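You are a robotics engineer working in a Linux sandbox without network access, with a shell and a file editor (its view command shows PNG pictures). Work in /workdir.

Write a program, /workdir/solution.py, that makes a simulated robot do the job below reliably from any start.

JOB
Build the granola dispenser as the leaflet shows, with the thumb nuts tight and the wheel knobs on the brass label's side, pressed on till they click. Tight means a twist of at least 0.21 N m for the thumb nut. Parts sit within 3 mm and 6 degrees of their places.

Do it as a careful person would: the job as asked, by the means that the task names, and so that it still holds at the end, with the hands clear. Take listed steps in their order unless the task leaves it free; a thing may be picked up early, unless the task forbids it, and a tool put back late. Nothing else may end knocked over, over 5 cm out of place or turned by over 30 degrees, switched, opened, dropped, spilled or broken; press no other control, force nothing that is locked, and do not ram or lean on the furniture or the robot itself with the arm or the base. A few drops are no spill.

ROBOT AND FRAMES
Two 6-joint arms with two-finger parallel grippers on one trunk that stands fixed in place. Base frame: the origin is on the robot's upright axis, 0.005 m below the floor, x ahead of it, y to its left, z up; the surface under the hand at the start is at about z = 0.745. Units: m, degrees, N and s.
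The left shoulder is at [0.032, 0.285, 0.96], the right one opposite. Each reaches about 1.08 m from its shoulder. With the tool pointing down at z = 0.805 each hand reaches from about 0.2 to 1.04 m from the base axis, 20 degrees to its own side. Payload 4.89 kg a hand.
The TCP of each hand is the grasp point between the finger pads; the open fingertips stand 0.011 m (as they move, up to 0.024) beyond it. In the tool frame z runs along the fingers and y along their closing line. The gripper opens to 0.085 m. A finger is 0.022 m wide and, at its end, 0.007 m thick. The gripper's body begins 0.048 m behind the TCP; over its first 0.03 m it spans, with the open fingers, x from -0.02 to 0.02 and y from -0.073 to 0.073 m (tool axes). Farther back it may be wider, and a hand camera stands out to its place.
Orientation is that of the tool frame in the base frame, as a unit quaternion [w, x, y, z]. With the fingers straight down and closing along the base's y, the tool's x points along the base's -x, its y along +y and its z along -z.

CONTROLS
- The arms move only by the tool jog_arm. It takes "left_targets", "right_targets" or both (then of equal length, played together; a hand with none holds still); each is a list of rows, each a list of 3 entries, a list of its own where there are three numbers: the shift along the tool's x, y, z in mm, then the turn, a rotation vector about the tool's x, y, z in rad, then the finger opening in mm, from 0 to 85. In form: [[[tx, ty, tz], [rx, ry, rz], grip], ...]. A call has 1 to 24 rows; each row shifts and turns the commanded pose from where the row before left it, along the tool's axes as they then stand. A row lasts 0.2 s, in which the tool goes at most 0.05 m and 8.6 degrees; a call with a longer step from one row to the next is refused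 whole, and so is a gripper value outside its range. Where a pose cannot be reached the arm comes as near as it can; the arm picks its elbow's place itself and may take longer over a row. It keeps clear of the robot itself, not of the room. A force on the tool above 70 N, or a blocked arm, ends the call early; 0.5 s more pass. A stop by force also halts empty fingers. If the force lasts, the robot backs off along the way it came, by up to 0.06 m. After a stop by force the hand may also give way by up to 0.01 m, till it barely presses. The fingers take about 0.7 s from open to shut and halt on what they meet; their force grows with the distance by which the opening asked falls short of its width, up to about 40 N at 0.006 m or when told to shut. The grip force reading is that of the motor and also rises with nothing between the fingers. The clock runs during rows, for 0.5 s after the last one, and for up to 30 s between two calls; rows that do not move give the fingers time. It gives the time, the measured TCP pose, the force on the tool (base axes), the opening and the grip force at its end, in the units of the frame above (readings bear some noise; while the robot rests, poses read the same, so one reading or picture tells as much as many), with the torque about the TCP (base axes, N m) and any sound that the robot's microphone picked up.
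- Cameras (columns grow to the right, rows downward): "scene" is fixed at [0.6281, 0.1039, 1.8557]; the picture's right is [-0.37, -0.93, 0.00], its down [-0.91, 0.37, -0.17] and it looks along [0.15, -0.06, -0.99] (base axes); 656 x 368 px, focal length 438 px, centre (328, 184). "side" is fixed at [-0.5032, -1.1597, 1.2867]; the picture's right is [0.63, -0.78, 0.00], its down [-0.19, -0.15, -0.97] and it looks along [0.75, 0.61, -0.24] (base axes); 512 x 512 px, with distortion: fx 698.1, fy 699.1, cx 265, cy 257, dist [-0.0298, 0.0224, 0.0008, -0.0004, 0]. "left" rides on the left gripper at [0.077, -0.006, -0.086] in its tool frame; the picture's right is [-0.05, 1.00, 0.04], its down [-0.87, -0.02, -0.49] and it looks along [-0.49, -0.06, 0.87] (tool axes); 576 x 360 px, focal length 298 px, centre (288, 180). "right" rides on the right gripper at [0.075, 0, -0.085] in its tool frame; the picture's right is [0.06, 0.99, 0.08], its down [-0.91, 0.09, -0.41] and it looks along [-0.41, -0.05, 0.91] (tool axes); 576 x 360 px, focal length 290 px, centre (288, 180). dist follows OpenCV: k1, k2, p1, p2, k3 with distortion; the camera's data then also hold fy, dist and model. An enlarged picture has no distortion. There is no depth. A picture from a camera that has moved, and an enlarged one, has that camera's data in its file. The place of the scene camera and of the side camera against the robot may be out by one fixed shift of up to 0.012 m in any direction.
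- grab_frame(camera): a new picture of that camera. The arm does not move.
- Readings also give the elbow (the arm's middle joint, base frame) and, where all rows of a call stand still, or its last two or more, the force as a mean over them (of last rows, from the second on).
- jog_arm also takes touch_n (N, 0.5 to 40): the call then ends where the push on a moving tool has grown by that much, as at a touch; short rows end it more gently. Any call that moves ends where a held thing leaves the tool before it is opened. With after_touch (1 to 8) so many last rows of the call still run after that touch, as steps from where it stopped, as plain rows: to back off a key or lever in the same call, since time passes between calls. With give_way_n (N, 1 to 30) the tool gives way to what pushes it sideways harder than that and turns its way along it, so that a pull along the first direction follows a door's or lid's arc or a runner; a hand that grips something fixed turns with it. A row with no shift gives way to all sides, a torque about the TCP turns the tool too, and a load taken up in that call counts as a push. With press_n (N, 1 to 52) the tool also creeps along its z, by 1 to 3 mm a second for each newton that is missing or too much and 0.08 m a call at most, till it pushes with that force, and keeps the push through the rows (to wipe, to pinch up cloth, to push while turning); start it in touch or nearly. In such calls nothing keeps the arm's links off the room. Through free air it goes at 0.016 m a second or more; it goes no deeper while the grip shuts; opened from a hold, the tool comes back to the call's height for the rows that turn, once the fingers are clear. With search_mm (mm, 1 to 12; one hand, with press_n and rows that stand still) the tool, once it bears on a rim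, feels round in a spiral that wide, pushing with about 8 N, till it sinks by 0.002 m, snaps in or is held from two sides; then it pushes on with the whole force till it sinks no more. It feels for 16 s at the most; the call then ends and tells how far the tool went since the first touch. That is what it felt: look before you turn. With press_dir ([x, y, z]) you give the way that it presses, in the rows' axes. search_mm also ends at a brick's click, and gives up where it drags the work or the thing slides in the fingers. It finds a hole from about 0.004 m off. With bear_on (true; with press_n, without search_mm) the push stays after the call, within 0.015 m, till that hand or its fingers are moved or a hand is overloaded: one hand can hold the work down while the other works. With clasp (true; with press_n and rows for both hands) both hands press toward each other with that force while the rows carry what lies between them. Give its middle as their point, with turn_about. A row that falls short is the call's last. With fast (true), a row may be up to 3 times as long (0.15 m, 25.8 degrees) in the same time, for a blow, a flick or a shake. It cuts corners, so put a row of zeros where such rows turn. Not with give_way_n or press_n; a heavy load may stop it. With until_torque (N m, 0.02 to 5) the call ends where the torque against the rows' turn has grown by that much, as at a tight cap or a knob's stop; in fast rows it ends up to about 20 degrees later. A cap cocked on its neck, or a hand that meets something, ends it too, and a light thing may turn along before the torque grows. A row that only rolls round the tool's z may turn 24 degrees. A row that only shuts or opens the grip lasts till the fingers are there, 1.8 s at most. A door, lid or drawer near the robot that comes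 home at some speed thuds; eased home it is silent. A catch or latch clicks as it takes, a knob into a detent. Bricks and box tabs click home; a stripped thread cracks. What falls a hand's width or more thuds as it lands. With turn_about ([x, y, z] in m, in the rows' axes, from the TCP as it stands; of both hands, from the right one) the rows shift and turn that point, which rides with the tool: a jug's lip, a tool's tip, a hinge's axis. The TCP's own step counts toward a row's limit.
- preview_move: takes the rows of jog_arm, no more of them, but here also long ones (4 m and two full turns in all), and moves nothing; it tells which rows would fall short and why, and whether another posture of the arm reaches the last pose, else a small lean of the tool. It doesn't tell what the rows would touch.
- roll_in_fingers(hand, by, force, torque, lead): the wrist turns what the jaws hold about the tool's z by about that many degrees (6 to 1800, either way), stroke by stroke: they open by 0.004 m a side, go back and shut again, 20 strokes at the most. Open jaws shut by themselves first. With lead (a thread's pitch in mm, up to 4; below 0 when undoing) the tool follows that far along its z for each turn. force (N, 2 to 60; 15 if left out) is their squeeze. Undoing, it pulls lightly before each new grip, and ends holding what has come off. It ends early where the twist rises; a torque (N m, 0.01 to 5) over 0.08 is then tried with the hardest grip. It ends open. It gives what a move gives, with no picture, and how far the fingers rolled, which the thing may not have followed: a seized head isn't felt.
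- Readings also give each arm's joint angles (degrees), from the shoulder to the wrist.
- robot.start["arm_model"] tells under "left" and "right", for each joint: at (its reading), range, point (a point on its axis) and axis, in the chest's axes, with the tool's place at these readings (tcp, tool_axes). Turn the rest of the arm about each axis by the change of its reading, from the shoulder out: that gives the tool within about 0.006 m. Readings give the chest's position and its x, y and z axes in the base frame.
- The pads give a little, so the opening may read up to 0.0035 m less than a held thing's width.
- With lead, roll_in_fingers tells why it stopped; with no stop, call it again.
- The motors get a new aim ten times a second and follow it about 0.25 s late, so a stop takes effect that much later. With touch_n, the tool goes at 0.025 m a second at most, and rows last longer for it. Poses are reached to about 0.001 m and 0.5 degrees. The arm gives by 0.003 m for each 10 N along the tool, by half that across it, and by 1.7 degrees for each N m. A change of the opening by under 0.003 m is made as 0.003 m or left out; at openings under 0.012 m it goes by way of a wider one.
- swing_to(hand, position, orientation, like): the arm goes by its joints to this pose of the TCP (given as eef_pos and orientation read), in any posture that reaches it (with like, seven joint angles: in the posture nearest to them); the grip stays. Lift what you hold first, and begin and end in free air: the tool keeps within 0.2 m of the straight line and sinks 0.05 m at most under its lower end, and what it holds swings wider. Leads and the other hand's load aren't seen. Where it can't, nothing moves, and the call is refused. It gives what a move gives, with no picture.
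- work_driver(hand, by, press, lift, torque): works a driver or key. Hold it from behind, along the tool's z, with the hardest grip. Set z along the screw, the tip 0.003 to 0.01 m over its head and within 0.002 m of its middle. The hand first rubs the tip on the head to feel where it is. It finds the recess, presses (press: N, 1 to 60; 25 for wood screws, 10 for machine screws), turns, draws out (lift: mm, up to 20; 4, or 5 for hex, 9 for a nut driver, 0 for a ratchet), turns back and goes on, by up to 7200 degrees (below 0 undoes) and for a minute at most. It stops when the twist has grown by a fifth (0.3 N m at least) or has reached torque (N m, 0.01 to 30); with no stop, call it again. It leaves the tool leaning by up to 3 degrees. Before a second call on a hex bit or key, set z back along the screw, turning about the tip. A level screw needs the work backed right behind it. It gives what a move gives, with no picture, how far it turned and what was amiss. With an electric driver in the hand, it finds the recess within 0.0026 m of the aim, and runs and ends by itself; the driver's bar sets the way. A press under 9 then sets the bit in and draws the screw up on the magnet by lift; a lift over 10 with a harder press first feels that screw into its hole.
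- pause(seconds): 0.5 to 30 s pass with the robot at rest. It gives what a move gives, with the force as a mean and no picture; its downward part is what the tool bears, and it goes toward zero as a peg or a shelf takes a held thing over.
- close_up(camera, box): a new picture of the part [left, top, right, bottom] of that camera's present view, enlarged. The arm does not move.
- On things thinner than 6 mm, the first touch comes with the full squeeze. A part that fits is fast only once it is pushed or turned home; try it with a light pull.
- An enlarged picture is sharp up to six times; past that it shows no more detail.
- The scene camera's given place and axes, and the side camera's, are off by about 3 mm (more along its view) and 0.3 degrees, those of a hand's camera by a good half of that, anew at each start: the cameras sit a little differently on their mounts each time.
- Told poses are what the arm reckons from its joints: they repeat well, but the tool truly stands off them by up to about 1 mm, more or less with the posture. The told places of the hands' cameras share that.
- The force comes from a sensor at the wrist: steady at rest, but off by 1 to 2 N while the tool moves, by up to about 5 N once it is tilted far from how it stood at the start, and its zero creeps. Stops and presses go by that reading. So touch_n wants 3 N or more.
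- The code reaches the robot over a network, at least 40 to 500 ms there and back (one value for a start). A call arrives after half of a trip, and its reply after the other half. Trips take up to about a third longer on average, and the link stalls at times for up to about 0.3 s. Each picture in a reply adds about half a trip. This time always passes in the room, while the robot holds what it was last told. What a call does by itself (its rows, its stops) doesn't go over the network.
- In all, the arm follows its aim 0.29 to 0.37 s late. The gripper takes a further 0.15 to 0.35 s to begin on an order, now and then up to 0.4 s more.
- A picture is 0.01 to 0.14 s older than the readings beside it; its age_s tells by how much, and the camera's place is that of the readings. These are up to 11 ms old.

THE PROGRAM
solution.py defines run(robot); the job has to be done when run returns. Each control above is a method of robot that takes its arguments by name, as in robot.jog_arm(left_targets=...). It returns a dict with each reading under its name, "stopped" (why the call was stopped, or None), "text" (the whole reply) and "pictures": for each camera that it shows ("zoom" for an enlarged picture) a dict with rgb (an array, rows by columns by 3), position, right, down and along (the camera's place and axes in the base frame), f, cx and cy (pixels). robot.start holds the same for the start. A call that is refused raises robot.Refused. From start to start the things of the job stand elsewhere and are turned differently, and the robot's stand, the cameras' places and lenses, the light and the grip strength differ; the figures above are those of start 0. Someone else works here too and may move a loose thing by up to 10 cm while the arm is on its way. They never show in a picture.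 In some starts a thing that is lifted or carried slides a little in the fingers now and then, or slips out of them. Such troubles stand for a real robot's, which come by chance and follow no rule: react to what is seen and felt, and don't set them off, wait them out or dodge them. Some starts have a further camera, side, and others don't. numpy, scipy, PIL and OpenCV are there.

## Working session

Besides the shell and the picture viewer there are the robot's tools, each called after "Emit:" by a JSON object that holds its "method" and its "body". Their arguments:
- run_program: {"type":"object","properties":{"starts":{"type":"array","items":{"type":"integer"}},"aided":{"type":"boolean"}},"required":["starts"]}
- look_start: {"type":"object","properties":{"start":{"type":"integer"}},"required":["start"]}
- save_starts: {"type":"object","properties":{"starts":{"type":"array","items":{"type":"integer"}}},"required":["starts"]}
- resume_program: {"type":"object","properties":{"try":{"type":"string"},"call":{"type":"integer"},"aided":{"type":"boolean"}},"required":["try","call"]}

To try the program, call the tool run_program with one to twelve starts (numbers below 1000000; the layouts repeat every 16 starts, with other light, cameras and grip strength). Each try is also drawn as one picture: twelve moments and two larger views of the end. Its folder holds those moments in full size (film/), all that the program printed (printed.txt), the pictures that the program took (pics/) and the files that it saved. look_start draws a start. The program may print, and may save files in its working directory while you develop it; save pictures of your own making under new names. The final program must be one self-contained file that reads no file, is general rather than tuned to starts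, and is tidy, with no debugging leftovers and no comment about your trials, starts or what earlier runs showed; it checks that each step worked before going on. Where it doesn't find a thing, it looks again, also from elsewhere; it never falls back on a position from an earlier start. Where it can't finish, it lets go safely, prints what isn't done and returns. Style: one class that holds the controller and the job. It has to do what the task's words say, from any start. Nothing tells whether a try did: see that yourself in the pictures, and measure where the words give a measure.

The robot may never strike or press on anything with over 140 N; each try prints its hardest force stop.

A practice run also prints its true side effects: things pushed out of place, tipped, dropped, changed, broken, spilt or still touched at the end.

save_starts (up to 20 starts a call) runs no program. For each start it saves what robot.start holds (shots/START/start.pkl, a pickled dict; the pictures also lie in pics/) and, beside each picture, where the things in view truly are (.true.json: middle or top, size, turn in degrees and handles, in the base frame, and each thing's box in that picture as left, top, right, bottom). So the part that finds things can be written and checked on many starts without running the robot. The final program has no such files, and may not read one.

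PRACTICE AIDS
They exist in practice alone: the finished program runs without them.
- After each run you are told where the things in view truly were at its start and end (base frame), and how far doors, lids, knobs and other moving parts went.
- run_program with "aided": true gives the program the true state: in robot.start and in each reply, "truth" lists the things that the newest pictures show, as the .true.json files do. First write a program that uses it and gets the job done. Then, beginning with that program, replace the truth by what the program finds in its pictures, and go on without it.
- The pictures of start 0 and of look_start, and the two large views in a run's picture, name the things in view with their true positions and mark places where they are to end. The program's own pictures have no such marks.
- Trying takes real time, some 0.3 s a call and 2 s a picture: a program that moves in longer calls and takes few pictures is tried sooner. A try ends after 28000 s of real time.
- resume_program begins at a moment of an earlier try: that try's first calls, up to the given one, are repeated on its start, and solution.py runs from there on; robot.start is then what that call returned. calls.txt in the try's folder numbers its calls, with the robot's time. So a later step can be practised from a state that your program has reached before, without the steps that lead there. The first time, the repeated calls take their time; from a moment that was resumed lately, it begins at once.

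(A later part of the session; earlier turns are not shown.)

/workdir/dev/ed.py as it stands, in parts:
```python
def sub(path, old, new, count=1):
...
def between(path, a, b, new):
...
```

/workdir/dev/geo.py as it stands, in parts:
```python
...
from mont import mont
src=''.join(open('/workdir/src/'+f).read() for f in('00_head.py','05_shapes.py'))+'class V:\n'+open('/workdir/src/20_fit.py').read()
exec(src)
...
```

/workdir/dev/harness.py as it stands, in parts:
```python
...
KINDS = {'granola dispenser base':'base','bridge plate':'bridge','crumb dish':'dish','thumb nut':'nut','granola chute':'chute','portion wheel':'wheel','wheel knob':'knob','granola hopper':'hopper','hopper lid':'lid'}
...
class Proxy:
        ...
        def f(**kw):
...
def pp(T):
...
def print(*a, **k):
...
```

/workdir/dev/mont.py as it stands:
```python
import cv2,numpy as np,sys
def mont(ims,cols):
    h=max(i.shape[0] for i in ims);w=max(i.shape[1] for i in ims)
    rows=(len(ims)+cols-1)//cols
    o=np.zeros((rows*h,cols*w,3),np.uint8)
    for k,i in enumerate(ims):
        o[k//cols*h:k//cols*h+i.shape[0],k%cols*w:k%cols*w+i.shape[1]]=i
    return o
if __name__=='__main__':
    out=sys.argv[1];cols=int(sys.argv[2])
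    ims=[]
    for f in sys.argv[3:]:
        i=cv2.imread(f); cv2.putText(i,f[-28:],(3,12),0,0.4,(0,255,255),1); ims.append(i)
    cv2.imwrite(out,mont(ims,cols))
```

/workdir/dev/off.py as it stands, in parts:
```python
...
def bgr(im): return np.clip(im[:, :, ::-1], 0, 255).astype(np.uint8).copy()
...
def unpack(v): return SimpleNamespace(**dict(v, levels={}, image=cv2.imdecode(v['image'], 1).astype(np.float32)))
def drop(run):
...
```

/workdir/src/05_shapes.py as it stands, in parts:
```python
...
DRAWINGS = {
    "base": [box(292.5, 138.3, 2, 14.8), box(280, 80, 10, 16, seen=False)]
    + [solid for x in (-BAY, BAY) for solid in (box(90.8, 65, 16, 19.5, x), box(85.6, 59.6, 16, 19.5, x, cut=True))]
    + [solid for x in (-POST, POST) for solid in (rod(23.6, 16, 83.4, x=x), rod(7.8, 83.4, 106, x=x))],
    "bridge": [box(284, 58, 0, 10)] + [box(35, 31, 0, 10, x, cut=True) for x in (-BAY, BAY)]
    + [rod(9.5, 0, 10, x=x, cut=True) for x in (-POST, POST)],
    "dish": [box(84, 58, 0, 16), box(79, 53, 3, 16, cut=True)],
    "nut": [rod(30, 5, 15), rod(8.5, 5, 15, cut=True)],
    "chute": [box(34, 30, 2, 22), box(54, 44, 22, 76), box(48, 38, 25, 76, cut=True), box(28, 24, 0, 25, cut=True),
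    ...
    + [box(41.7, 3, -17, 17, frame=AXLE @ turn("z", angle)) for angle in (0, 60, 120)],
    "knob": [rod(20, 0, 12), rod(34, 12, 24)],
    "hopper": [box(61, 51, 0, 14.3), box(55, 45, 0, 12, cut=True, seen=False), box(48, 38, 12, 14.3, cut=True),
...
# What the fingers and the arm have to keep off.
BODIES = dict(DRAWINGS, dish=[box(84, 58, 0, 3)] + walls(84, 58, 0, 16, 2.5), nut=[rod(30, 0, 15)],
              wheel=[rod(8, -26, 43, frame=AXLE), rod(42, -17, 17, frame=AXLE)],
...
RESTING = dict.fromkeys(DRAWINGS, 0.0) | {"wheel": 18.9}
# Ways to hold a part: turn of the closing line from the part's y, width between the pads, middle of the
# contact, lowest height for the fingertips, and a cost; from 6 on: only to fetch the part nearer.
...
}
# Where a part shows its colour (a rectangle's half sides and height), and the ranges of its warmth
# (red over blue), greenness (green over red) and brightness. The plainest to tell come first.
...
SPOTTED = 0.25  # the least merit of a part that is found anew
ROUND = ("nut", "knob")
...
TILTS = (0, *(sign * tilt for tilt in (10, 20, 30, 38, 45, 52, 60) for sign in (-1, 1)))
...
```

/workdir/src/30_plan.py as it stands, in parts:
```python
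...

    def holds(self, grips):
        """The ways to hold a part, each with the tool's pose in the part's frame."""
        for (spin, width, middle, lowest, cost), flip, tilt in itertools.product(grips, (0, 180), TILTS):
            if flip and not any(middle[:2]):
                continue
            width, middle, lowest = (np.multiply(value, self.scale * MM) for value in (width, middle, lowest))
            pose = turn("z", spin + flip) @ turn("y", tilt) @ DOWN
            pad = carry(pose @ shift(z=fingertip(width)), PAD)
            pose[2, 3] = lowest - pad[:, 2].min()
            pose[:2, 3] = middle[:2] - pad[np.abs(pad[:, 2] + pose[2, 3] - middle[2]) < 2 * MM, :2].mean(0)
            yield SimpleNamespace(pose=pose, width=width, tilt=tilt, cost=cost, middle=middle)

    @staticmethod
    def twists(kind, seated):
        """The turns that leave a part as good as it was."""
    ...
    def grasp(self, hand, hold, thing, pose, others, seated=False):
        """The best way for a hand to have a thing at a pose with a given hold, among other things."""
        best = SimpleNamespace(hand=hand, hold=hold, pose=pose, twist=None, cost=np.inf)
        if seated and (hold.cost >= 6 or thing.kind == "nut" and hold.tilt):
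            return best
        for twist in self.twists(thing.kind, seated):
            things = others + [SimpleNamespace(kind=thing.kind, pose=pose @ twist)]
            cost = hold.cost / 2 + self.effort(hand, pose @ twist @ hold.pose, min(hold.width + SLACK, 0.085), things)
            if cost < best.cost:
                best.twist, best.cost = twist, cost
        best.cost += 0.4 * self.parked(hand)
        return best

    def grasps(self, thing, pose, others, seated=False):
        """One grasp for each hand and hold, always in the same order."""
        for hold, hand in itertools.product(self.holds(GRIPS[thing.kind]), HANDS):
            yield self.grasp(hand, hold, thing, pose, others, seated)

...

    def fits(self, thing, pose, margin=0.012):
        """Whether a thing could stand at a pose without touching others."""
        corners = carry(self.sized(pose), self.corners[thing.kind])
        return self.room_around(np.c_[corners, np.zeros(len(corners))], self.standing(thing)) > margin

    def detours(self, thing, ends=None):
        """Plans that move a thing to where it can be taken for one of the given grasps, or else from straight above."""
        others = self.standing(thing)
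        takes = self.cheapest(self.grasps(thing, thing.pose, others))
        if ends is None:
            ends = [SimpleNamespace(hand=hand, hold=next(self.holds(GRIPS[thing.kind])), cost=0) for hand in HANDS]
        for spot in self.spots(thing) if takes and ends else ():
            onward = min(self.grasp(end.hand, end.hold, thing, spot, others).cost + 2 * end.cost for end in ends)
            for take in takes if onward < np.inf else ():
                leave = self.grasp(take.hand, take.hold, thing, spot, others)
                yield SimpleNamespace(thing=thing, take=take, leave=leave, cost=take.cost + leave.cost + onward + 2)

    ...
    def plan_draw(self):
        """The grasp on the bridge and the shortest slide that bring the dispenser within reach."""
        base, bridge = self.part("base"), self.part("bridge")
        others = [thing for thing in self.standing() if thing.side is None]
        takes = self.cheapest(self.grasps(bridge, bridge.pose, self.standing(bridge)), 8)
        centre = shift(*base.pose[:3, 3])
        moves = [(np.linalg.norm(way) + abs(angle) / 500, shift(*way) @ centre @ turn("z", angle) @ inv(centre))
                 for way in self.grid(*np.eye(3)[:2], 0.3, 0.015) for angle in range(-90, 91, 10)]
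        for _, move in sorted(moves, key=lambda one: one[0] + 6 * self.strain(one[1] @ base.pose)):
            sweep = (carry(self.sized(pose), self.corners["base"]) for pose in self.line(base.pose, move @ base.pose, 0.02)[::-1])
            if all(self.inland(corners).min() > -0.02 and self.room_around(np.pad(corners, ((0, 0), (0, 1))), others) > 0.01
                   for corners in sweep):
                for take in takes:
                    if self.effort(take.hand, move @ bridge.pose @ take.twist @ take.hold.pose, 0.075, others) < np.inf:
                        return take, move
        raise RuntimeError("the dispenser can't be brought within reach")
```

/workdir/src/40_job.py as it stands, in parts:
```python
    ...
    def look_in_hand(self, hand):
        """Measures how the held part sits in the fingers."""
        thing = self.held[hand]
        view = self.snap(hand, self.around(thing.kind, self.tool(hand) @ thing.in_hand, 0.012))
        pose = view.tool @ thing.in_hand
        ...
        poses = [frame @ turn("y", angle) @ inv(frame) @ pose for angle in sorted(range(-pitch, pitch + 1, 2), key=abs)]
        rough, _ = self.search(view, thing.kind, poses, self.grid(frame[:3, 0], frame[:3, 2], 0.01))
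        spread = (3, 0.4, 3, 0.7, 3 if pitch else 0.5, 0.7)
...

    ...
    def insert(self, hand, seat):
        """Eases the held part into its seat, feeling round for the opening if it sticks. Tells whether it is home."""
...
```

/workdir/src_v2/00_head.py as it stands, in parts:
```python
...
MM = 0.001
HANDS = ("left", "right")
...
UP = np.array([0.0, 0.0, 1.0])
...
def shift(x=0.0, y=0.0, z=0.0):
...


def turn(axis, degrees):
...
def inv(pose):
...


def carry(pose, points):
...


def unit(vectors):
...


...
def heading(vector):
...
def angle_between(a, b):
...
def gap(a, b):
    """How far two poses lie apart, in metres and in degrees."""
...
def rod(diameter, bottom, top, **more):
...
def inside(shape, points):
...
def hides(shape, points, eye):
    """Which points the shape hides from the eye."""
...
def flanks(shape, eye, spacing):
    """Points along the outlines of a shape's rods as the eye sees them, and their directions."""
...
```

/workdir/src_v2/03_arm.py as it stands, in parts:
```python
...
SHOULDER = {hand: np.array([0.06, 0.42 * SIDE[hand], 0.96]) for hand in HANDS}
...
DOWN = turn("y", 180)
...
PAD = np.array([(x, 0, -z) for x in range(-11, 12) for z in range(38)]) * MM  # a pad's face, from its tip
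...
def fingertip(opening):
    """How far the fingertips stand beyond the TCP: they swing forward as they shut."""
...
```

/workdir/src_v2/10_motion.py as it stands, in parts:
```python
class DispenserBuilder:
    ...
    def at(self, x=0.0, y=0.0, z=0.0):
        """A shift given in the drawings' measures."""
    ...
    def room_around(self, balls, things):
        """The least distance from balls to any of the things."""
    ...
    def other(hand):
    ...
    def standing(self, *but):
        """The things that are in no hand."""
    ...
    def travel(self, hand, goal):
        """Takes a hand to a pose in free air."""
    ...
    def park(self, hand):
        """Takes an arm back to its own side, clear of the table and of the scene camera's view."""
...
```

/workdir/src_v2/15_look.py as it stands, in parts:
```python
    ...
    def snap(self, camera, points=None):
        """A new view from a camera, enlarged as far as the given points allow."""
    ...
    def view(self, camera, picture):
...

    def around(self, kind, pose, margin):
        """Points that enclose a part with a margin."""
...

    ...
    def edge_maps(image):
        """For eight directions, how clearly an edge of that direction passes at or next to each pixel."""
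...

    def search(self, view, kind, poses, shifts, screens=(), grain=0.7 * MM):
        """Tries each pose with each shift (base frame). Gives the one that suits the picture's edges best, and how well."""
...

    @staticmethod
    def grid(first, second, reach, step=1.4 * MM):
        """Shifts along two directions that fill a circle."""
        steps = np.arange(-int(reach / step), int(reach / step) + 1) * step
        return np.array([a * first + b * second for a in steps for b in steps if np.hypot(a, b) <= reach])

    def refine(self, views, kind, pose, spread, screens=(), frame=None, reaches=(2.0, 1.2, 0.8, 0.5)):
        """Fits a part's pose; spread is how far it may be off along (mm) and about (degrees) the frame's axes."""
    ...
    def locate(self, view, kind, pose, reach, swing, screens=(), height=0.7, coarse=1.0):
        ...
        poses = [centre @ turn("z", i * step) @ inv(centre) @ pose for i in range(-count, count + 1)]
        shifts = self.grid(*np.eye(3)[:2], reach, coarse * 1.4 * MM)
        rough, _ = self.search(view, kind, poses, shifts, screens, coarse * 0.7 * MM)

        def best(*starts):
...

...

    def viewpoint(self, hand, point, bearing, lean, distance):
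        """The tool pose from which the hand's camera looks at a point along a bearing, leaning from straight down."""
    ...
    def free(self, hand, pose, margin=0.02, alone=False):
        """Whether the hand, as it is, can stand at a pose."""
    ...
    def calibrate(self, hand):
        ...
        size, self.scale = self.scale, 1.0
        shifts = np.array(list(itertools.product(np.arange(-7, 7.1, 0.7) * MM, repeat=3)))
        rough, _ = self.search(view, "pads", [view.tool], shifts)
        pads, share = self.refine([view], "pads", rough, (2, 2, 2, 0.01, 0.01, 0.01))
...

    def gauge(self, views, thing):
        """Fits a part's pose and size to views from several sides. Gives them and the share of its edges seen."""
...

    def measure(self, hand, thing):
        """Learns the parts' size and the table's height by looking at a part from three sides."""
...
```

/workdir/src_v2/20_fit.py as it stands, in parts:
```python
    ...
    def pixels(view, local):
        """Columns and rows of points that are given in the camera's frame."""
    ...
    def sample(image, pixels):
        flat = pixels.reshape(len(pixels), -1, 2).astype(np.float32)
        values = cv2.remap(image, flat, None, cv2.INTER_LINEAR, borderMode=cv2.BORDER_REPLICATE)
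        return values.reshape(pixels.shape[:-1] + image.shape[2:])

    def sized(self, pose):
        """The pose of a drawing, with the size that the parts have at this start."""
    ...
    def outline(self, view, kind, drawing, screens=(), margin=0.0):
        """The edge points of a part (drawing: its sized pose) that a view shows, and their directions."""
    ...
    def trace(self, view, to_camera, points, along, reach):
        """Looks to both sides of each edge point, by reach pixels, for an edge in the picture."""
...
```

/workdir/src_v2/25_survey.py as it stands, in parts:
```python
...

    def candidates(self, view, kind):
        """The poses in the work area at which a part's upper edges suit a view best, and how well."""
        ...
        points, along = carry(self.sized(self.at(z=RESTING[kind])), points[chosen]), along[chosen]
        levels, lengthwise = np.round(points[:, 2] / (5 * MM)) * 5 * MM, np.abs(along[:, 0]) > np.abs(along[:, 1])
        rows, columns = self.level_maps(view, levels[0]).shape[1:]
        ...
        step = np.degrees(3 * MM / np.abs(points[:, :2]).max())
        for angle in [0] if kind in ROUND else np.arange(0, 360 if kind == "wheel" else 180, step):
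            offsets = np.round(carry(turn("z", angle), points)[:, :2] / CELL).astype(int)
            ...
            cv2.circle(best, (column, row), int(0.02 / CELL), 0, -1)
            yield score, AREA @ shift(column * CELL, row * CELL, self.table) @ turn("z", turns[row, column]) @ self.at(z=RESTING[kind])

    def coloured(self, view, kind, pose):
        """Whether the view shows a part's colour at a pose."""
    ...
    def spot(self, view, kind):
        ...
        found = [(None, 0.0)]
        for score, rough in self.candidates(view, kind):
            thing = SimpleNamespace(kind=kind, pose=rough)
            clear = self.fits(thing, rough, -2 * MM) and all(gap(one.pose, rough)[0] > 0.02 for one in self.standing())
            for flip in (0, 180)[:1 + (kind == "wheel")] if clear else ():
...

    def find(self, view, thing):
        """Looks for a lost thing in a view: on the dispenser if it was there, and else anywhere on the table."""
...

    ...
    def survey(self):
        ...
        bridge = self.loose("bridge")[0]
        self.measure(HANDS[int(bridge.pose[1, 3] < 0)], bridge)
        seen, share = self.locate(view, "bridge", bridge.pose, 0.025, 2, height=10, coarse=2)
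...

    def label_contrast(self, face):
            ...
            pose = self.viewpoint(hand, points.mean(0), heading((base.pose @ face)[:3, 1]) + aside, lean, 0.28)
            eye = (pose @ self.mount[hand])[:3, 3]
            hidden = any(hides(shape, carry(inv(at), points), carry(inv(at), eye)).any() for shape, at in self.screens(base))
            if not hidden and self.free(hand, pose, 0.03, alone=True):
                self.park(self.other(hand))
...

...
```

View /tmp/drops.png

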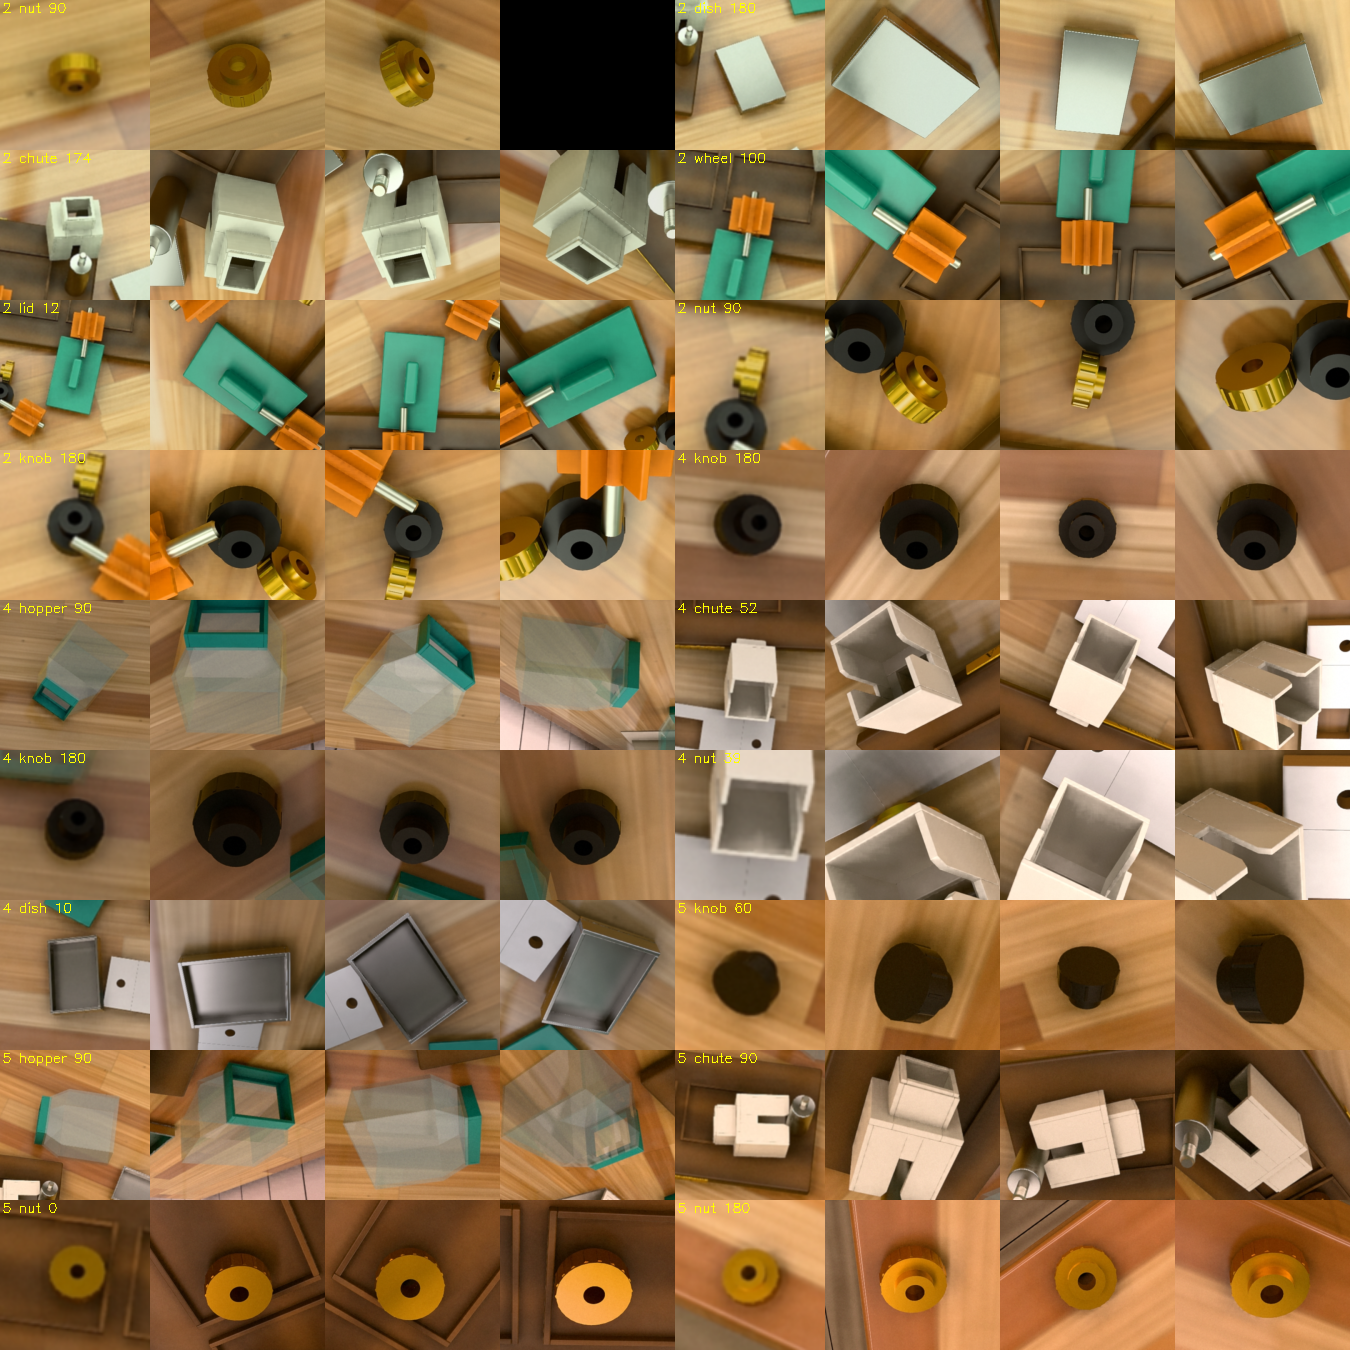

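```bash
cd /workdir && python3 - <<'E'
import sys; sys.path.insert(0,'dev')
from ed import *
# drawings
sub('src/05_shapes.py','"nut": [rod(30, 5, 15), rod(8.5, 5, 15, cut=True)],','"nut": [rod(16, 0, 5), rod(30, 5, 15), rod(8.5, 0, 15, cut=True)],')
sub('src/05_shapes.py','"knob": [rod(20, 0, 12), rod(34, 12, 24)],','"knob": [rod(20, 0, 12), rod(34, 12, 24), rod(8.5, 0, 16, cut=True)],')
sub('src/05_shapes.py',', nut=[rod(30, 0, 15)],',',')
between('src/05_shapes.py','# Ways to hold a part','# Where a part shows','''# How else a part may lie after a fall: turns about its own axes.
TOPPLED = {"nut": (("x", 36), ("x", 90), ("x", 180)), "knob": (("x", 60), ("x", 90), ("x", 180)), "dish": (("x", 180),),
           "lid": (("x", 180),), "chute": (("x", 90), ("y", 90)), "hopper": (("x", 90), ("y", 90))}


def grip(width, middle, depth, cost=0.0, spin=0, pitch=0):
    """A way to hold a part: width between the pads, middle of the contact, and how far the fingertips go past that.

    The closing line is turned by spin from the part's y, and the hand by pitch from above. From a cost of
    MAKESHIFT on, a grip only serves to move the part on the table.
    """
    return SimpleNamespace(width=width, middle=middle, depth=depth, cost=cost, spin=spin, pitch=pitch)


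MAKESHIFT = 6
GRIPS = {
    "dish": [grip(58, (0, 0, 12), 7), grip(2.5, (40.7, 0, 12), 7, 6, spin=90), grip(58, (0, 0, 8), 6, 6, pitch=180)],
    "bridge": [grip(58, (0, 0, 8), 6), grip(58, (25, 0, 8), 6, 6), grip(58, (50, 0, 8), 6, 9)],
    "nut": [grip(30, (0, 0, 10), 6), grip(30, (0, 0, 10), 12.5, 6, pitch=90), grip(30, (0, 0, 8), 5.5, 6, pitch=180)],
    "chute": [grip(54, (0, 0, 65), 13, spin=90), grip(44, (0, 0, 65), 13, 0.3)],
    "wheel": [grip(69, (0, -8.8, 0), 12), grip(8, (0, -40, 0), 10, 6, spin=90)],
    "knob": [grip(34, (0, 0, 18), 14), grip(34, (0, 0, 16), 6.5, 6, pitch=180)],
    "hopper": [grip(58, (0, 0, 105), 15), grip(58, (28, 0, 103), 17, 1), grip(3, (45.5, 0, 108), 12, 6, spin=90)],
    "lid": [grip(12, (0, 0, 21), 8), grip(40, (0, 0, 21), 8, 1, spin=90), grip(59.6, (0, 0, 8), 9, 6, pitch=180)],
}
''')
between('src/30_plan.py','    def holds(self, grips):','    @staticmethod\n    def twists','''    def holds(self, kind):
        """The ways to hold a part, each with the tool's pose in the part's frame."""
        for way, flip, tilt in itertools.product(GRIPS[kind], (0, 180), TILTS):
            if flip and not any(way.middle[:2]):
                continue
            width, pose = way.width * self.scale * MM, turn("y", tilt) @ DOWN
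            pad = carry(pose @ shift(z=fingertip(width)), PAD)
            pose[2, 3] = -way.depth * self.scale * MM - pad[:, 2].min()
            pose[0, 3] = -pad[np.abs(pad[:, 2] + pose[2, 3]) < 2 * MM, 0].mean()
            contact = self.at(*way.middle) @ turn("z", way.spin + flip) @ turn("y", way.pitch)
            yield SimpleNamespace(pose=contact @ pose, width=width, tilt=tilt, cost=way.cost, middle=contact[:3, 3])

''')
sub('src/30_plan.py','hold.cost >= 6','hold.cost >= MAKESHIFT')
sub('src/30_plan.py','self.holds(GRIPS[thing.kind])','self.holds(thing.kind)',2)
# search over several views
between('src/15_look.py','    def search(self, view','    @staticmethod\n    def grid','''    def scores(self, view, kind, poses, shifts, screens, grain):
        """How well a part suits a view's edges at each pose (rows) with each shift (columns, base frame)."""
        depth = np.linalg.norm(self.middle(kind, poses[0]) - view.pose[:3, 3])
        shrink = min(1.0, depth / view.f / grain)
        maps = self.edge_maps(cv2.resize(view.image, None, fx=shrink, fy=shrink, interpolation=cv2.INTER_AREA))
        maps[:, [0, -1]] = maps[:, :, [0, -1]] = 0
        limit = np.array(maps.shape[:0:-1]) - 1
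        local_shifts = (shifts @ view.pose[:3, :3]).astype(np.float32)
        scores = np.zeros((len(poses), len(shifts)))
        for row, pose in enumerate(poses):
            points, along = self.outline(view, kind, self.sized(pose), screens, shifts.max() * view.f / depth)
            if len(points) < 15:
                continue
            chosen = np.linspace(0, len(points) - 1, min(len(points), 130)).astype(int)
            to_camera = inv(view.pose) @ self.sized(pose)
            local = carry(to_camera, points[chosen])
            tangent = self.pixels(view, carry(to_camera, (points + MM * along)[chosen])) - self.pixels(view, local)
            direction = np.round(heading(tangent.T) / 22.5).astype(int) % 8
            where = (self.pixels(view, local.astype(np.float32) + local_shifts[:, None]) + 0.5) * shrink
            where = np.clip(where, 0, limit).astype(int)
            scores[row] = maps[direction, where[..., 1], where[..., 0]].mean(1)
        return scores

    def search(self, views, kind, poses, shifts, screens=(), grain=0.7 * MM):
        """Tries each pose with each shift, and gives the one that suits the views' edges best."""
        scores = sum(self.scores(view, kind, poses, shifts, screens, grain) for view in views)
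        row, column = np.unravel_index(scores.argmax(), scores.shape)
        return shift(*shifts[column]) @ poses[row]

''')
sub('src/15_look.py','''    def grid(first, second, reach, step=1.4 * MM):
        """Shifts along two directions that fill a circle."""
        steps = np.arange(-int(reach / step), int(reach / step) + 1) * step
        return np.array([a * first + b * second for a in steps for b in steps if np.hypot(a, b) <= reach])
''','''    def grid(directions, reach, step=1.4 * MM):
        """Shifts along two or three directions that fill a circle or a ball."""
        steps = np.arange(-int(reach / step), int(reach / step) + 1) * step
        shifts = np.array(list(itertools.product(steps, repeat=len(directions)))) @ directions
        return shifts[np.linalg.norm(shifts, axis=1) <= reach]
''')
sub('src/15_look.py','self.grid(*np.eye(3)[:2], reach,','self.grid(np.eye(3)[:2], reach,')
sub('src/30_plan.py','self.grid(*np.eye(3)[:2], 0.3,','self.grid(np.eye(3)[:2], 0.3,')
sub('src/15_look.py','rough, _ = self.search(view, kind, poses, shifts, screens,','rough = self.search([view], kind, poses, shifts, screens,')
sub('src/15_look.py','''        shifts = np.array(list(itertools.product(np.arange(-7, 7.1, 0.7) * MM, repeat=3)))
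        rough, _ = self.search(view, "pads", [view.tool], shifts)''','''        rough = self.search([view], "pads", [view.tool], self.grid(np.eye(3), 0.009, 0.7 * MM))''')
sub('src/40_job.py','rough, _ = self.search(view, thing.kind, poses, self.grid(frame[:3, 0], frame[:3, 2], 0.01))','rough = self.search([view], thing.kind, poses, self.grid(frame[:3, [0, 2]].T, 0.01))')
sub('src/15_look.py','''    def around(self, kind, pose, margin):''','''    def middle(self, kind, pose):
        return carry(self.sized(pose), (self.corners[kind].min(0) + self.corners[kind].max(0)) / 2)

    def rests(self, kind):
        """The poses in which a part may lie over a point of the table, the upright one first."""
        yield self.at(z=RESTING[kind])
        for axis, degrees in TOPPLED.get(kind, ()):
            yield self.lying(kind, turn(axis, degrees))

    def lying(self, kind, rotation):
        lowest = carry(self.sized(rotation), self.corners[kind])[:, 2].min()
        return shift(*-self.middle(kind, rotation)[:2], -lowest) @ rotation

    def around(self, kind, pose, margin):''')
between('src/15_look.py','    def measure(self, hand, thing):',None,'''    def look_round(self, thing, sides):
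        """Views of a thing by the nearer hand, from sides given as bearing, lean and distance, as far as it reaches."""
        middle = self.middle(thing.kind, thing.pose)
        hand, views = HANDS[int(middle[1] < 0)], []
        self.park(self.other(hand))
        for aside, lean, distance in sides:
            tries = (self.viewpoint(hand, middle, heading(middle - SHOULDER[hand]) + part * aside, lean + more, distance + back)
                     for part in (1, 0.7, 0.4) for more in (0, -10, 10, 20, 30) for back in (0, 0.05, 0.1))
            pose = next((pose for pose in tries if self.free(hand, pose, 0.03) and self.in_sight(hand, pose, thing, middle[None])), None)
            if pose is not None:
                self.travel(hand, pose)
                views.append(self.snap(hand, self.around(thing.kind, thing.pose, 0.025)))
        return views

    def in_sight(self, hand, pose, thing, points):
        """Whether nothing else hides points of a thing from a hand's camera, with the tool at a pose."""
        eye = (pose @ self.mount[hand])[:3, 3]
        return not any(hides(shape, carry(inv(at), points), carry(inv(at), eye)).any() for shape, at in self.screens(thing))

    def measure(self, thing):
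        """Learns the parts' size and the table's height by looking at a part from three sides."""
        views = self.look_round(thing, ((0, 5, 0.38), (0, -15, 0.24), (0, 40, 0.26)))
        pose, scale, share = self.gauge(views, thing) if len(views) > 1 else (None, None, 0.0)
        if share < 0.6:
            raise RuntimeError(f"the {thing.kind} couldn't be measured")
        thing.pose, self.scale, self.table = pose, scale, pose[2, 3]

    def make_out(self, views, thing):
        """The pose in which a thing lies, on whichever face, and the share of its edges seen."""
        kind, screens, fits = thing.kind, self.screens(thing), []
        step = min(15, np.degrees(6 * MM / np.ptp(self.corners[kind], axis=0).max()))

        def fit(start):
            return self.refine(views, kind, start, (5, 5, 5, 8, 8, 8), screens, shift(*self.middle(kind, start)), (5, 3, 2, 1.2, 0.8))

        for rest in self.rests(kind):
            poses = [shift(*self.middle(kind, thing.pose)) @ turn("z", angle) @ shift(*-self.middle(kind, rest)) @ rest
                     for angle in np.arange(0, 360, step)]
            fits.append(fit(self.search(views, kind, poses, self.grid(np.eye(3), 0.02, 2.5 * MM), screens, 1.4 * MM)))
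        note('rests', [round(f[1], 2) for f in fits])
        pose = max(fits, key=lambda one: one[1])[0]
        centre = shift(*self.middle(kind, pose))
        fits += [fit(centre @ turn("z", way) @ turn("x", 12) @ turn("z", -way) @ inv(centre) @ pose) for way in range(0, 360, 60)]
        return max(fits, key=lambda one: one[1])

    def examine(self, thing):
        """Looks closely at how a thing lies. Tells whether it is there."""
        views = self.look_round(thing, ((-60, 35, 0.26), (0, 10, 0.26), (60, 35, 0.26)))
        thing.pose, share = self.make_out(views, thing) if len(views) > 1 else (thing.pose, 0.0)
        note('examined', thing.kind, round(share, 2), pp(thing.pose))
        return share > 0.5
''')
sub('src/25_survey.py','self.measure(HANDS[int(bridge.pose[1, 3] < 0)], bridge)','self.measure(bridge)')
sub('src/25_survey.py','''            eye = (pose @ self.mount[hand])[:3, 3]
            hidden = any(hides(shape, carry(inv(at), points), carry(inv(at), eye)).any() for shape, at in self.screens(base))
            if not hidden and self.free''','''            if self.in_sight(hand, pose, base, points) and self.free''')
E
cat > dev/ex.py <<'E'
exec(open('/workdir/dev/off.py').read())
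cv2.setNumThreads(1)
N=[]
def note(*a): N.append(a)
rng=np.random.default_rng(0); tiles=[]
for run in sys.argv[1:]:
    d,S=drop(run)
    for T,vs in S['looks']:
        if len(vs)<2: continue
        k=KINDS[T['name']]; V=[unpack(v) for v in vs]; t0=time.time()
        c=np.array(T['centre'])+rng.uniform(-1,1,3)*[.004,.004,.012]
        th=SimpleNamespace(kind=k,pose=shift(*c-d.middle(k,np.eye(4))))
        P,sh=d.make_out(V,th)
        builtins.print(run[-2:],k,'true tilt',T['tilt'],'got %.1f'%angle_between(P[:3,2],UP),'share %.2f'%sh,N[-1][1],'err',((d.middle(k,P)-T['centre'])*1000).round(1),'t %.0f'%(time.time()-t0),flush=True)
E
for r in 2 4 5; do python3 dev/ex.py runs/026_start$r > /tmp/ex$r.txt 2>&1 & done; wait; cat /tmp/ex[245].txt; nproc
```

```text
t2 nut true tilt 90 got 90.4 share 0.82 [np.float64(0.54), np.float64(0.62), np.float64(0.81), np.float64(0.61)] err [ 4.8  0.3 -0.3] t 5
t2 dish true tilt 180 got 178.5 share 0.85 [np.float64(0.45), np.float64(0.82)] err [ 0.2  0.3 -0.7] t 13
t2 chute true tilt 174 got 88.3 share 0.52 [np.float64(0.46), np.float64(0.35), np.float64(0.52)] err [ -1.6  -8.7 -10.5] t 19
t2 wheel true tilt 100 got 12.4 share 0.81 [np.float64(0.78)] err [0.4 0.7 0. ] t 6
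t2 lid true tilt 12 got 12.0 share 0.78 [np.float64(0.78), np.float64(0.55)] err [0.1 0.3 0.6] t 15
t2 nut true tilt 90 got 90.4 share 0.83 [np.float64(0.45), np.float64(0.5), np.float64(0.83), np.float64(0.44)] err [-0.2  0.9  0.2] t 9
t2 knob true tilt 180 got 177.1 share 0.81 [np.float64(0.69), np.float64(0.45), np.float64(0.47), np.float64(0.78)] err [0.  0.5 0.3] t 10
t2 knob true tilt 0 got 0.4 share 0.92 [np.float64(0.9), np.float64(0.49), np.float64(0.39), np.float64(0.48)] err [-0.4  0.4  0.3] t 7
t4 knob true tilt 180 got 179.9 share 0.98 [np.float64(0.89), np.float64(0.53), np.float64(0.55), np.float64(0.98)] err [ 0.2 -0.2  0.6] t 8
t4 hopper true tilt 90 got 89.8 share 0.75 [np.float64(0.21), np.float64(0.75), np.float64(0.25)] err [ 0.4 -0.5  0.2] t 26
t4 lid true tilt 0 got 0.8 share 0.80 [np.float64(0.79), np.float64(0.47)] err [0.8 0.3 0.6] t 16
t4 chute true tilt 52 got 92.1 share 0.37 [np.float64(0.27), np.float64(0.33), np.float64(0.37)] err [-4.9  2.6 -8.4] t 19
t4 knob true tilt 180 got 180.0 share 0.98 [np.float64(0.91), np.float64(0.65), np.float64(0.5), np.float64(0.98)] err [-0.4 -0.5  0.8] t 10
t4 nut true tilt 39 got 95.6 share 0.44 [np.float64(0.25), np.float64(0.25), np.float64(0.44), np.float64(0.21)] err [-12.1  -6.3  13.2] t 6
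t4 dish true tilt 10 got 173.3 share 0.69 [np.float64(0.66), np.float64(0.69)] err [ 1.9 -1.4 -4. ] t 8
t4 nut true tilt 0 got 1.4 share 0.98 [np.float64(0.98), np.float64(0.96), np.float64(0.35), np.float64(0.57)] err [ 0.1 -0.3  0.4] t 5
t5 knob true tilt 60 got 56.0 share 0.85 [np.float64(0.72), np.float64(0.83), np.float64(0.69), np.float64(0.72)] err [ 0.8 -0.3 -0.7] t 8
t5 knob true tilt 0 got 3.1 share 0.84 [np.float64(0.8), np.float64(0.73), np.float64(0.72), np.float64(0.79)] err [ 0.6 -0.7 -0. ] t 8
t5 hopper true tilt 90 got 90.3 share 0.43 [np.float64(0.29), np.float64(0.43), np.float64(0.3)] err [-0.  -0.4  0.2] t 28
t5 chute true tilt 90 got 90.4 share 0.84 [np.float64(0.5), np.float64(0.83), np.float64(0.56)] err [ 1.2 -1.   0.4] t 19
t5 nut true tilt 0 got 0.3 share 0.97 [np.float64(0.96), np.float64(0.97), np.float64(0.55), np.float64(0.62)] err [ 0.3 -0.8 -0.1] t 9
t5 nut true tilt 180 got 1.7 share 0.86 [np.float64(0.84), np.float64(0.84), np.float64(0.55), np.float64(0.78)] err [-0.1 -0.5 -4.9] t 8
2
```

```bash
cd /workdir && cat > dev/ex2.py <<'E'
exec(open('/workdir/dev/off.py').read())
cv2.setNumThreads(1)
def note(*a): pass
rng=np.random.default_rng(0)
for run in sys.argv[1:]:
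    d,S=drop(run); F=[]; OUT=[]
    r0=d.refine
    def refine(*a,**k): F.append(r0(*a,**k)); return F[-1]
    d.refine=refine
    for T,vs in S['looks']:
        k=KINDS[T['name']]
        if len(vs)<2 or k in('hopper','wheel') or (k=='chute' and T['tilt']!=90): continue
        V=[unpack(v) for v in vs]; F.clear()
        c=np.array(T['centre'])+rng.uniform(-1,1,3)*[.004,.004,.012]
        th=SimpleNamespace(kind=k,pose=shift(*c-d.middle(k,np.eye(4))))
        d.make_out(V,th); s=[]
        for P,sh in F[:-6]:
            w=np.concatenate([d.trace(v,inv(v.pose)@d.sized(P),*d.outline(v,k,d.sized(P),d.screens(th)),1.5)[2] for v in V])
            C=carry(d.sized(P),d.corners[k]); g=min(C[:,2].min()-d.table,d.room_around(np.pad(C,((0,0),(0,1))),d.standing()))
            s.append(f"{angle_between(P[:3,2],UP):.0f}: {sh:.2f} n{len(w)} e{(w-.15).sum():.0f}/{(w-.25).sum():.0f} g{g*1000:.0f}")
        builtins.print(run[-1:],k,T['tilt'],' | '.join(s),flush=True)
E
python3 dev/ex2.py runs/026_start2 > /tmp/ex2.txt 2>&1 & python3 dev/ex2.py runs/026_start4 runs/026_start5 > /tmp/ex4.txt 2>&1; wait; cat /tmp/ex[24].txt
```

```text
2 nut 90 5: 0.54 n248 e49/24 g-4 | 33: 0.62 n254 e64/38 g-6 | 90: 0.81 n260 e133/107 g-0 | 161: 0.61 n352 e89/54 g1
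2 dish 180 2: 0.45 n1614 e431/269 g-1 | 178: 0.82 n826 e503/420 g-2
2 lid 12 12: 0.78 n1006 e582/482 g1 | 168: 0.51 n1328 e457/324 g-5
2 nut 90 13: 0.40 n362 e61/25 g-2 | 39: 0.51 n367 e89/53 g-0 | 91: 0.83 n420 e221/179 g-1 | 169: 0.48 n511 e94/43 g8
2 knob 180 1: 0.68 n319 e149/117 g-11 | 58: 0.47 n389 e94/56 g-10 | 87: 0.52 n439 e97/53 g-10 | 177: 0.81 n575 e281/224 g-0
2 knob 0 0: 0.92 n330 e217/184 g0 | 46: 0.50 n368 e114/78 g-1 | 93: 0.32 n466 e47/0 g-0 | 179: 0.49 n577 e156/98 g12
4 knob 180 0: 0.89 n325 e211/178 g-12 | 51: 0.53 n376 e119/81 g-13 | 89: 0.55 n469 e85/39 g-10 | 180: 0.98 n581 e377/319 g-0
4 lid 0 1: 0.79 n1165 e632/515 g0 | 180: 0.48 n1552 e497/342 g-10
4 knob 180 0: 0.91 n346 e216/181 g-12 | 54: 0.65 n367 e121/84 g-12 | 88: 0.53 n449 e92/47 g-10 | 180: 0.98 n605 e373/312 g-0
4 nut 39 10: 0.23 n376 e5/-33 g-8 | 27: 0.21 n371 e12/-25 g-3 | 91: 0.41 n176 e10/-8 g-13 | 174: 0.24 n510 e8/-43 g1
4 dish 10 9: 0.76 n1591 e905/746 g-1 | 171: 0.82 n712 e411/340 g-1
4 nut 0 1: 0.98 n375 e221/183 g-0 | 2: 0.96 n378 e220/182 g-0 | 80: 0.34 n385 e23/-15 g-6 | 180: 0.58 n532 e134/81 g4
5 knob 60 7: 0.69 n320 e111/79 g-3 | 58: 0.83 n393 e197/157 g0 | 89: 0.77 n464 e123/76 g-1 | 179: 0.74 n581 e157/99 g8
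5 knob 0 3: 0.81 n321 e161/129 g-0 | 52: 0.75 n380 e135/97 g-1 | 82: 0.71 n461 e93/47 g-9 | 179: 0.78 n579 e189/131 g12
5 chute 90 4: 0.36 n1463 e265/119 g-6 | 90: 0.84 n1241 e753/629 g0 | 93: 0.44 n982 e248/150 g-4
5 nut 0 0: 0.96 n376 e251/214 g-0 | 0: 0.97 n376 e254/216 g-0 | 88: 0.61 n389 e96/57 g-2 | 180: 0.62 n532 e191/138 g1
5 nut 180 2: 0.84 n363 e175/139 g-5 | 33: 0.49 n354 e69/34 g-1 | 82: 0.50 n387 e61/22 g-18 | 179: 0.78 n509 e211/160 g-0
```

```bash
cd /workdir && python3 - <<'E'
import sys; sys.path.insert(0,'dev')
from ed import *
between('src/15_look.py','    def make_out(self','    def examine','''    def make_out(self, views, thing):
        """The pose in which a thing lies, on whichever face, and the share of its edges seen."""
        kind, screens, fits = thing.kind, self.screens(thing), []
        step = min(15, np.degrees(6 * MM / np.ptp(self.corners[kind], axis=0).max()))

        def fit(start):
            return self.refine(views, kind, start, (5, 5, 5, 8, 8, 8), screens, shift(*self.middle(kind, start)), (5, 3, 2, 1.2, 0.8))

        def evidence(one):
            """Edges that are found speak for a pose; missing ones, floating and sinking speak against it."""
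            drawing = self.sized(one[0])
            weights = np.concatenate([self.trace(view, inv(view.pose) @ drawing, *self.outline(view, kind, drawing, screens), 1.5)[2]
                                      for view in views])
            afloat = min(self.leeway(thing, one[0]), carry(drawing, self.corners[kind])[:, 2].min() - self.table)
            return max(0, (weights - 0.25).sum()) * np.exp(-(afloat / 0.01) ** 2)

        for rest in self.rests(kind):
            poses = [shift(*self.middle(kind, thing.pose)) @ turn("z", angle) @ shift(*-self.middle(kind, rest)) @ rest
                     for angle in np.arange(0, 360, step)]
            fits.append(fit(self.search(views, kind, poses, self.grid(np.eye(3), 0.02, 2.5 * MM), screens, 1.4 * MM)))
        note('rests', [round(evidence(f)) for f in fits])
        pose = max(fits, key=evidence)[0]
        centre = shift(*self.middle(kind, pose))
        fits += [fit(centre @ turn("z", way) @ turn("x", 12) @ turn("z", -way) @ inv(centre) @ pose) for way in range(0, 360, 60)]
        return max(fits, key=evidence)

''')
sub('src/20_fit.py','''        flat = pixels.reshape(len(pixels), -1, 2).astype(np.float32)
        values''','''        if not len(pixels):
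            return np.zeros(pixels.shape[:-1] + image.shape[2:])
        flat = pixels.reshape(len(pixels), -1, 2).astype(np.float32)
        values''')
between('src/30_plan.py','    def fits(self','    def detours','''    def leeway(self, thing, pose):
        """How far from other things a thing would be at a pose."""
        corners = carry(self.sized(pose), self.corners[thing.kind])
        return self.room_around(np.c_[corners, np.zeros(len(corners))], self.standing(thing))

''')
between('src/25_survey.py','    def candidates(self','        levels, lengthwise','''    def candidates(self, view, kind, rest):
        """The poses in the work area at which the upper edges of a part that rests in some way suit a view best, and how well."""
        shape, above = DRAWINGS[kind], 100 * rest[2, :3]
        points, along = map(np.concatenate, zip(self.edges[kind], flanks(shape, above, 1.6 * MM)))
        shown = ~hides(shape, points, above) & (np.abs(along @ rest[2, :3]) < 0.9)
        shown &= ~inside(shape, points + 0.3 * MM * (np.array([(1, 1, 3), (1, -1, 3), (-1, 1, 3), (-1, -1, 3)]) @ rest[:3, :3])[:, None]).any(0)
        chosen = np.flatnonzero(shown)[np.linspace(0, shown.sum() - 1, 90).astype(int)]
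        points, along = carry(self.sized(rest), points[chosen]), along[chosen] @ rest[:3, :3].T
''')
sub('src/25_survey.py','for angle in [0] if kind in ROUND else np.arange(0, 360 if kind == "wheel" else 180, step):','for angle in np.arange(0, self.period(kind, rest), step):')
sub('src/25_survey.py','turns[row, column]) @ self.at(z=RESTING[kind])','turns[row, column]) @ rest')
sub('src/15_look.py','''    def lying(self, kind, rotation):''','''    @staticmethod
    def period(kind, rest):
        """After how many degrees about the upright a resting part looks the same again."""
        return 360 if kind == "wheel" or abs(rest[2, 2]) < 0.99 else 1 if kind in ROUND else 180

    def lying(self, kind, rotation):''')
sub('src/25_survey.py','''        for score, rough in self.candidates(view, kind):''','''        for score, rough in self.candidates(view, kind, next(self.rests(kind))):''')
sub('src/25_survey.py','self.fits(thing, rough, -2 * MM)','self.leeway(thing, rough) > -2 * MM')
sub('src/25_survey.py','''    def find(self, view, thing):''','''    def suspects(self, view, kind):
        """The few likeliest poses in a view for a part that may have fallen over or onto something."""
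        found, twins = [], [self.middle(kind, one.pose) for one in self.standing() if one.kind == kind]
        for score, rough in (one for rest in self.rests(kind) for one in self.candidates(view, kind, rest)):
            middle = self.middle(kind, rough)
            sight = np.linspace(middle, middle + 0.3 * unit(view.pose[:3, 3] - middle), 100)
            if not twins or cdist(sight, twins).min() > 0.02:
                perch = next((point for point in sight if self.room_around(np.r_[point, 0.006][None], self.standing()) > 0), middle)
                thing = SimpleNamespace(kind=kind, pose=shift(*perch - middle) @ rough)
                pose, share = self.refine([view], kind, thing.pose, (3, 3, 2, 2, 2, 5), self.screens(thing), shift(*perch), (4, 3, 2, 1.5))
                found.append((score * share * (1 if self.coloured(view, kind, pose) else 0.3), pose))
        chosen = []
        for merit, pose in sorted(found, key=lambda one: -one[0]):
            if merit > SPOTTED / 3 and all(gap(pose, other)[0] > 0.035 for other in chosen):
                note('suspect', round(merit, 2), self.middle(kind, pose))
                chosen.append(pose)
        return chosen[:3]

    def find(self, view, thing):''')
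E
cat > dev/su.py <<'E'
exec(open('/workdir/dev/off.py').read())
cv2.setNumThreads(1)
N=[]
def note(*a): N.append(a)
for run in sys.argv[1:]:
    d,S=drop(run); A=unpack(S['after'])
    im=bgr(A.image)
    for k in ('nut','knob','dish','lid','wheel','chute','hopper'):
        N.clear(); t0=time.time(); d.suspects(A,k); TT=[T for T in S['truth'] if KINDS[T['name']]==k]
        def tag(c):
            for T in TT:
                if np.linalg.norm(c-T['centre'])<0.03: return f"(t{T['tilt']} {((c-T['centre'])*1000).round().astype(int)})"
            return ''
        builtins.print(run[-1],k,[T['tilt'] for T in TT],' '.join(f'{n[1]:.2f}{tag(n[2])}' for n in N[:5]),'t',round(time.time()-t0),flush=True)
        for n in N[:3]: cv2.putText(im,f'{k} {n[1]:.2f}',tuple(d.pixels(A,carry(inv(A.pose),n[2])).astype(int).tolist()),0,0.8,(255,0,0),2)
    cv2.imwrite(f'/tmp/su{run[-1]}.png',im)
E
python3 dev/su.py runs/026_start{2,0,1} > /tmp/ex2.txt 2>&1 & python3 dev/su.py runs/026_start4 runs/026_start5 > /tmp/ex4.txt 2>&1; wait; cat /tmp/ex[24].txt
```

```text
2 nut [90, 90] 0.35(t90 [ 1  1 -8]) 0.34 0.25 0.22 0.10 t 2
2 knob [0, 180] 0.74(t0 [1 0 0]) 0.51(t180 [1 0 0]) 0.31 0.29 0.11 t 2
2 dish [0, 180] 0.68(t180 [0 0 0]) 0.59(t0 [1 1 0]) 0.35 0.27 0.20 t 1
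2 lid [0, 12] 0.51(t0 [0 0 1]) 0.31(t12 [ 4  0 -8]) t 2
2 wheel [100, 90] 0.44(t90 [1 0 0]) 0.33(t100 [  5  -1 -14]) t 1
2 chute [0, 174] 0.23 0.22 0.22 0.21 0.19 t 4
2 hopper [90, 0] 0.23 0.23 0.20 0.19 0.18 t 5
0 nut [] 0.67 0.52 0.21 0.20 0.11 t 4
0 knob [] 0.69 0.32 0.30 0.24 0.23 t 3
0 dish [] 0.65 0.53 0.29 0.27 0.14 t 1
0 lid [] 0.46 0.26 0.10 0.09 t 2
0 wheel [] 0.49 t 1
0 chute [] 0.58 0.22 0.17 0.16 0.15 t 4
0 hopper [] 0.31 0.23 0.21 0.20 0.10 t 5
1 nut [] 0.55 0.25 0.22 0.16 0.09 t 2
1 knob [] 0.67 0.30 0.27 0.17 0.11 t 2
1 dish [] 0.61 0.52 0.32 0.23 0.22 t 2
1 lid [] 0.58 0.10 0.09 t 2
1 wheel []  t 1
1 chute [] 0.49 0.29 0.22 0.15 0.13 t 3
1 hopper [] 0.17 0.14 0.13 0.12 0.11 t 5
4 nut [39, 0] 0.60(t0 [-1 -1  1]) 0.24 0.24 0.20 0.16 t 2
4 knob [180, 180] 0.69(t180 [-5  2  1]) 0.66(t180 [0 5 1]) 0.27 0.25 0.19 t 2
4 dish [10, 0] 0.52(t0 [1 0 0]) 0.44(t10 [ 0 -1 -4]) 0.38 0.28 0.21 t 2
4 lid [0, 0] 0.64(t0 [1 1 1]) 0.59(t0 [0 0 0]) 0.10 0.09 t 2
4 wheel [90, 90] 0.42(t90 [1 0 1]) t 1
4 chute [52, 0] 0.16 0.15 0.15 0.13 0.13(t52 [4 4 3]) t 4
4 hopper [0, 90] 0.35 0.30 0.23 0.21 0.17 t 5
5 nut [180, 0] 0.63(t0 [-1 -2  4]) 0.52(t180 [0 0 0]) 0.36 0.30 0.28 t 4
5 knob [0, 60] 0.72(t0 [-1 -1  0]) 0.26 0.25 0.15(t60 [ 0 -1 -1]) 0.11 t 2
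5 dish [0, 0] 0.57(t0 [ 0 -2 -1]) 0.52(t0 [ 1 -1 -1]) 0.31 0.17 0.11 t 1
5 lid [0, 0] 0.60(t0 [ 0 -1  0]) 0.55(t0 [0 0 0]) t 2
5 wheel [90, 90] 0.50(t90 [ 0  0 -1]) 0.24 0.17 t 1
5 chute [0, 90] 0.52(t90 [  5   0 -13]) 0.34(t90 [ 15 -17 -13]) 0.16 0.12(t90 [-17 -23  -3]) 0.12 t 4
5 hopper [0, 90] 0.42(t90 [ 0 -1  0]) 0.22 0.22 0.16 0.13 t 5
```

```bash
cd /workdir && python3 -c "
import cv2,numpy as np
a=[cv2.resize(cv2.imread(f'/tmp/su{i}.png'),None,fx=.5,fy=.5,interpolation=cv2.INTER_AREA) for i in '25']
print([x.shape for x in a]); w=min(x.shape[1] for x in a)
cv2.imwrite('/tmp/su.png',np.vstack([x[:int(x.shape[0]*.8),:w] for x in a]))"
```

```text
[(736, 1312, 3), (736, 1312, 3)]
```

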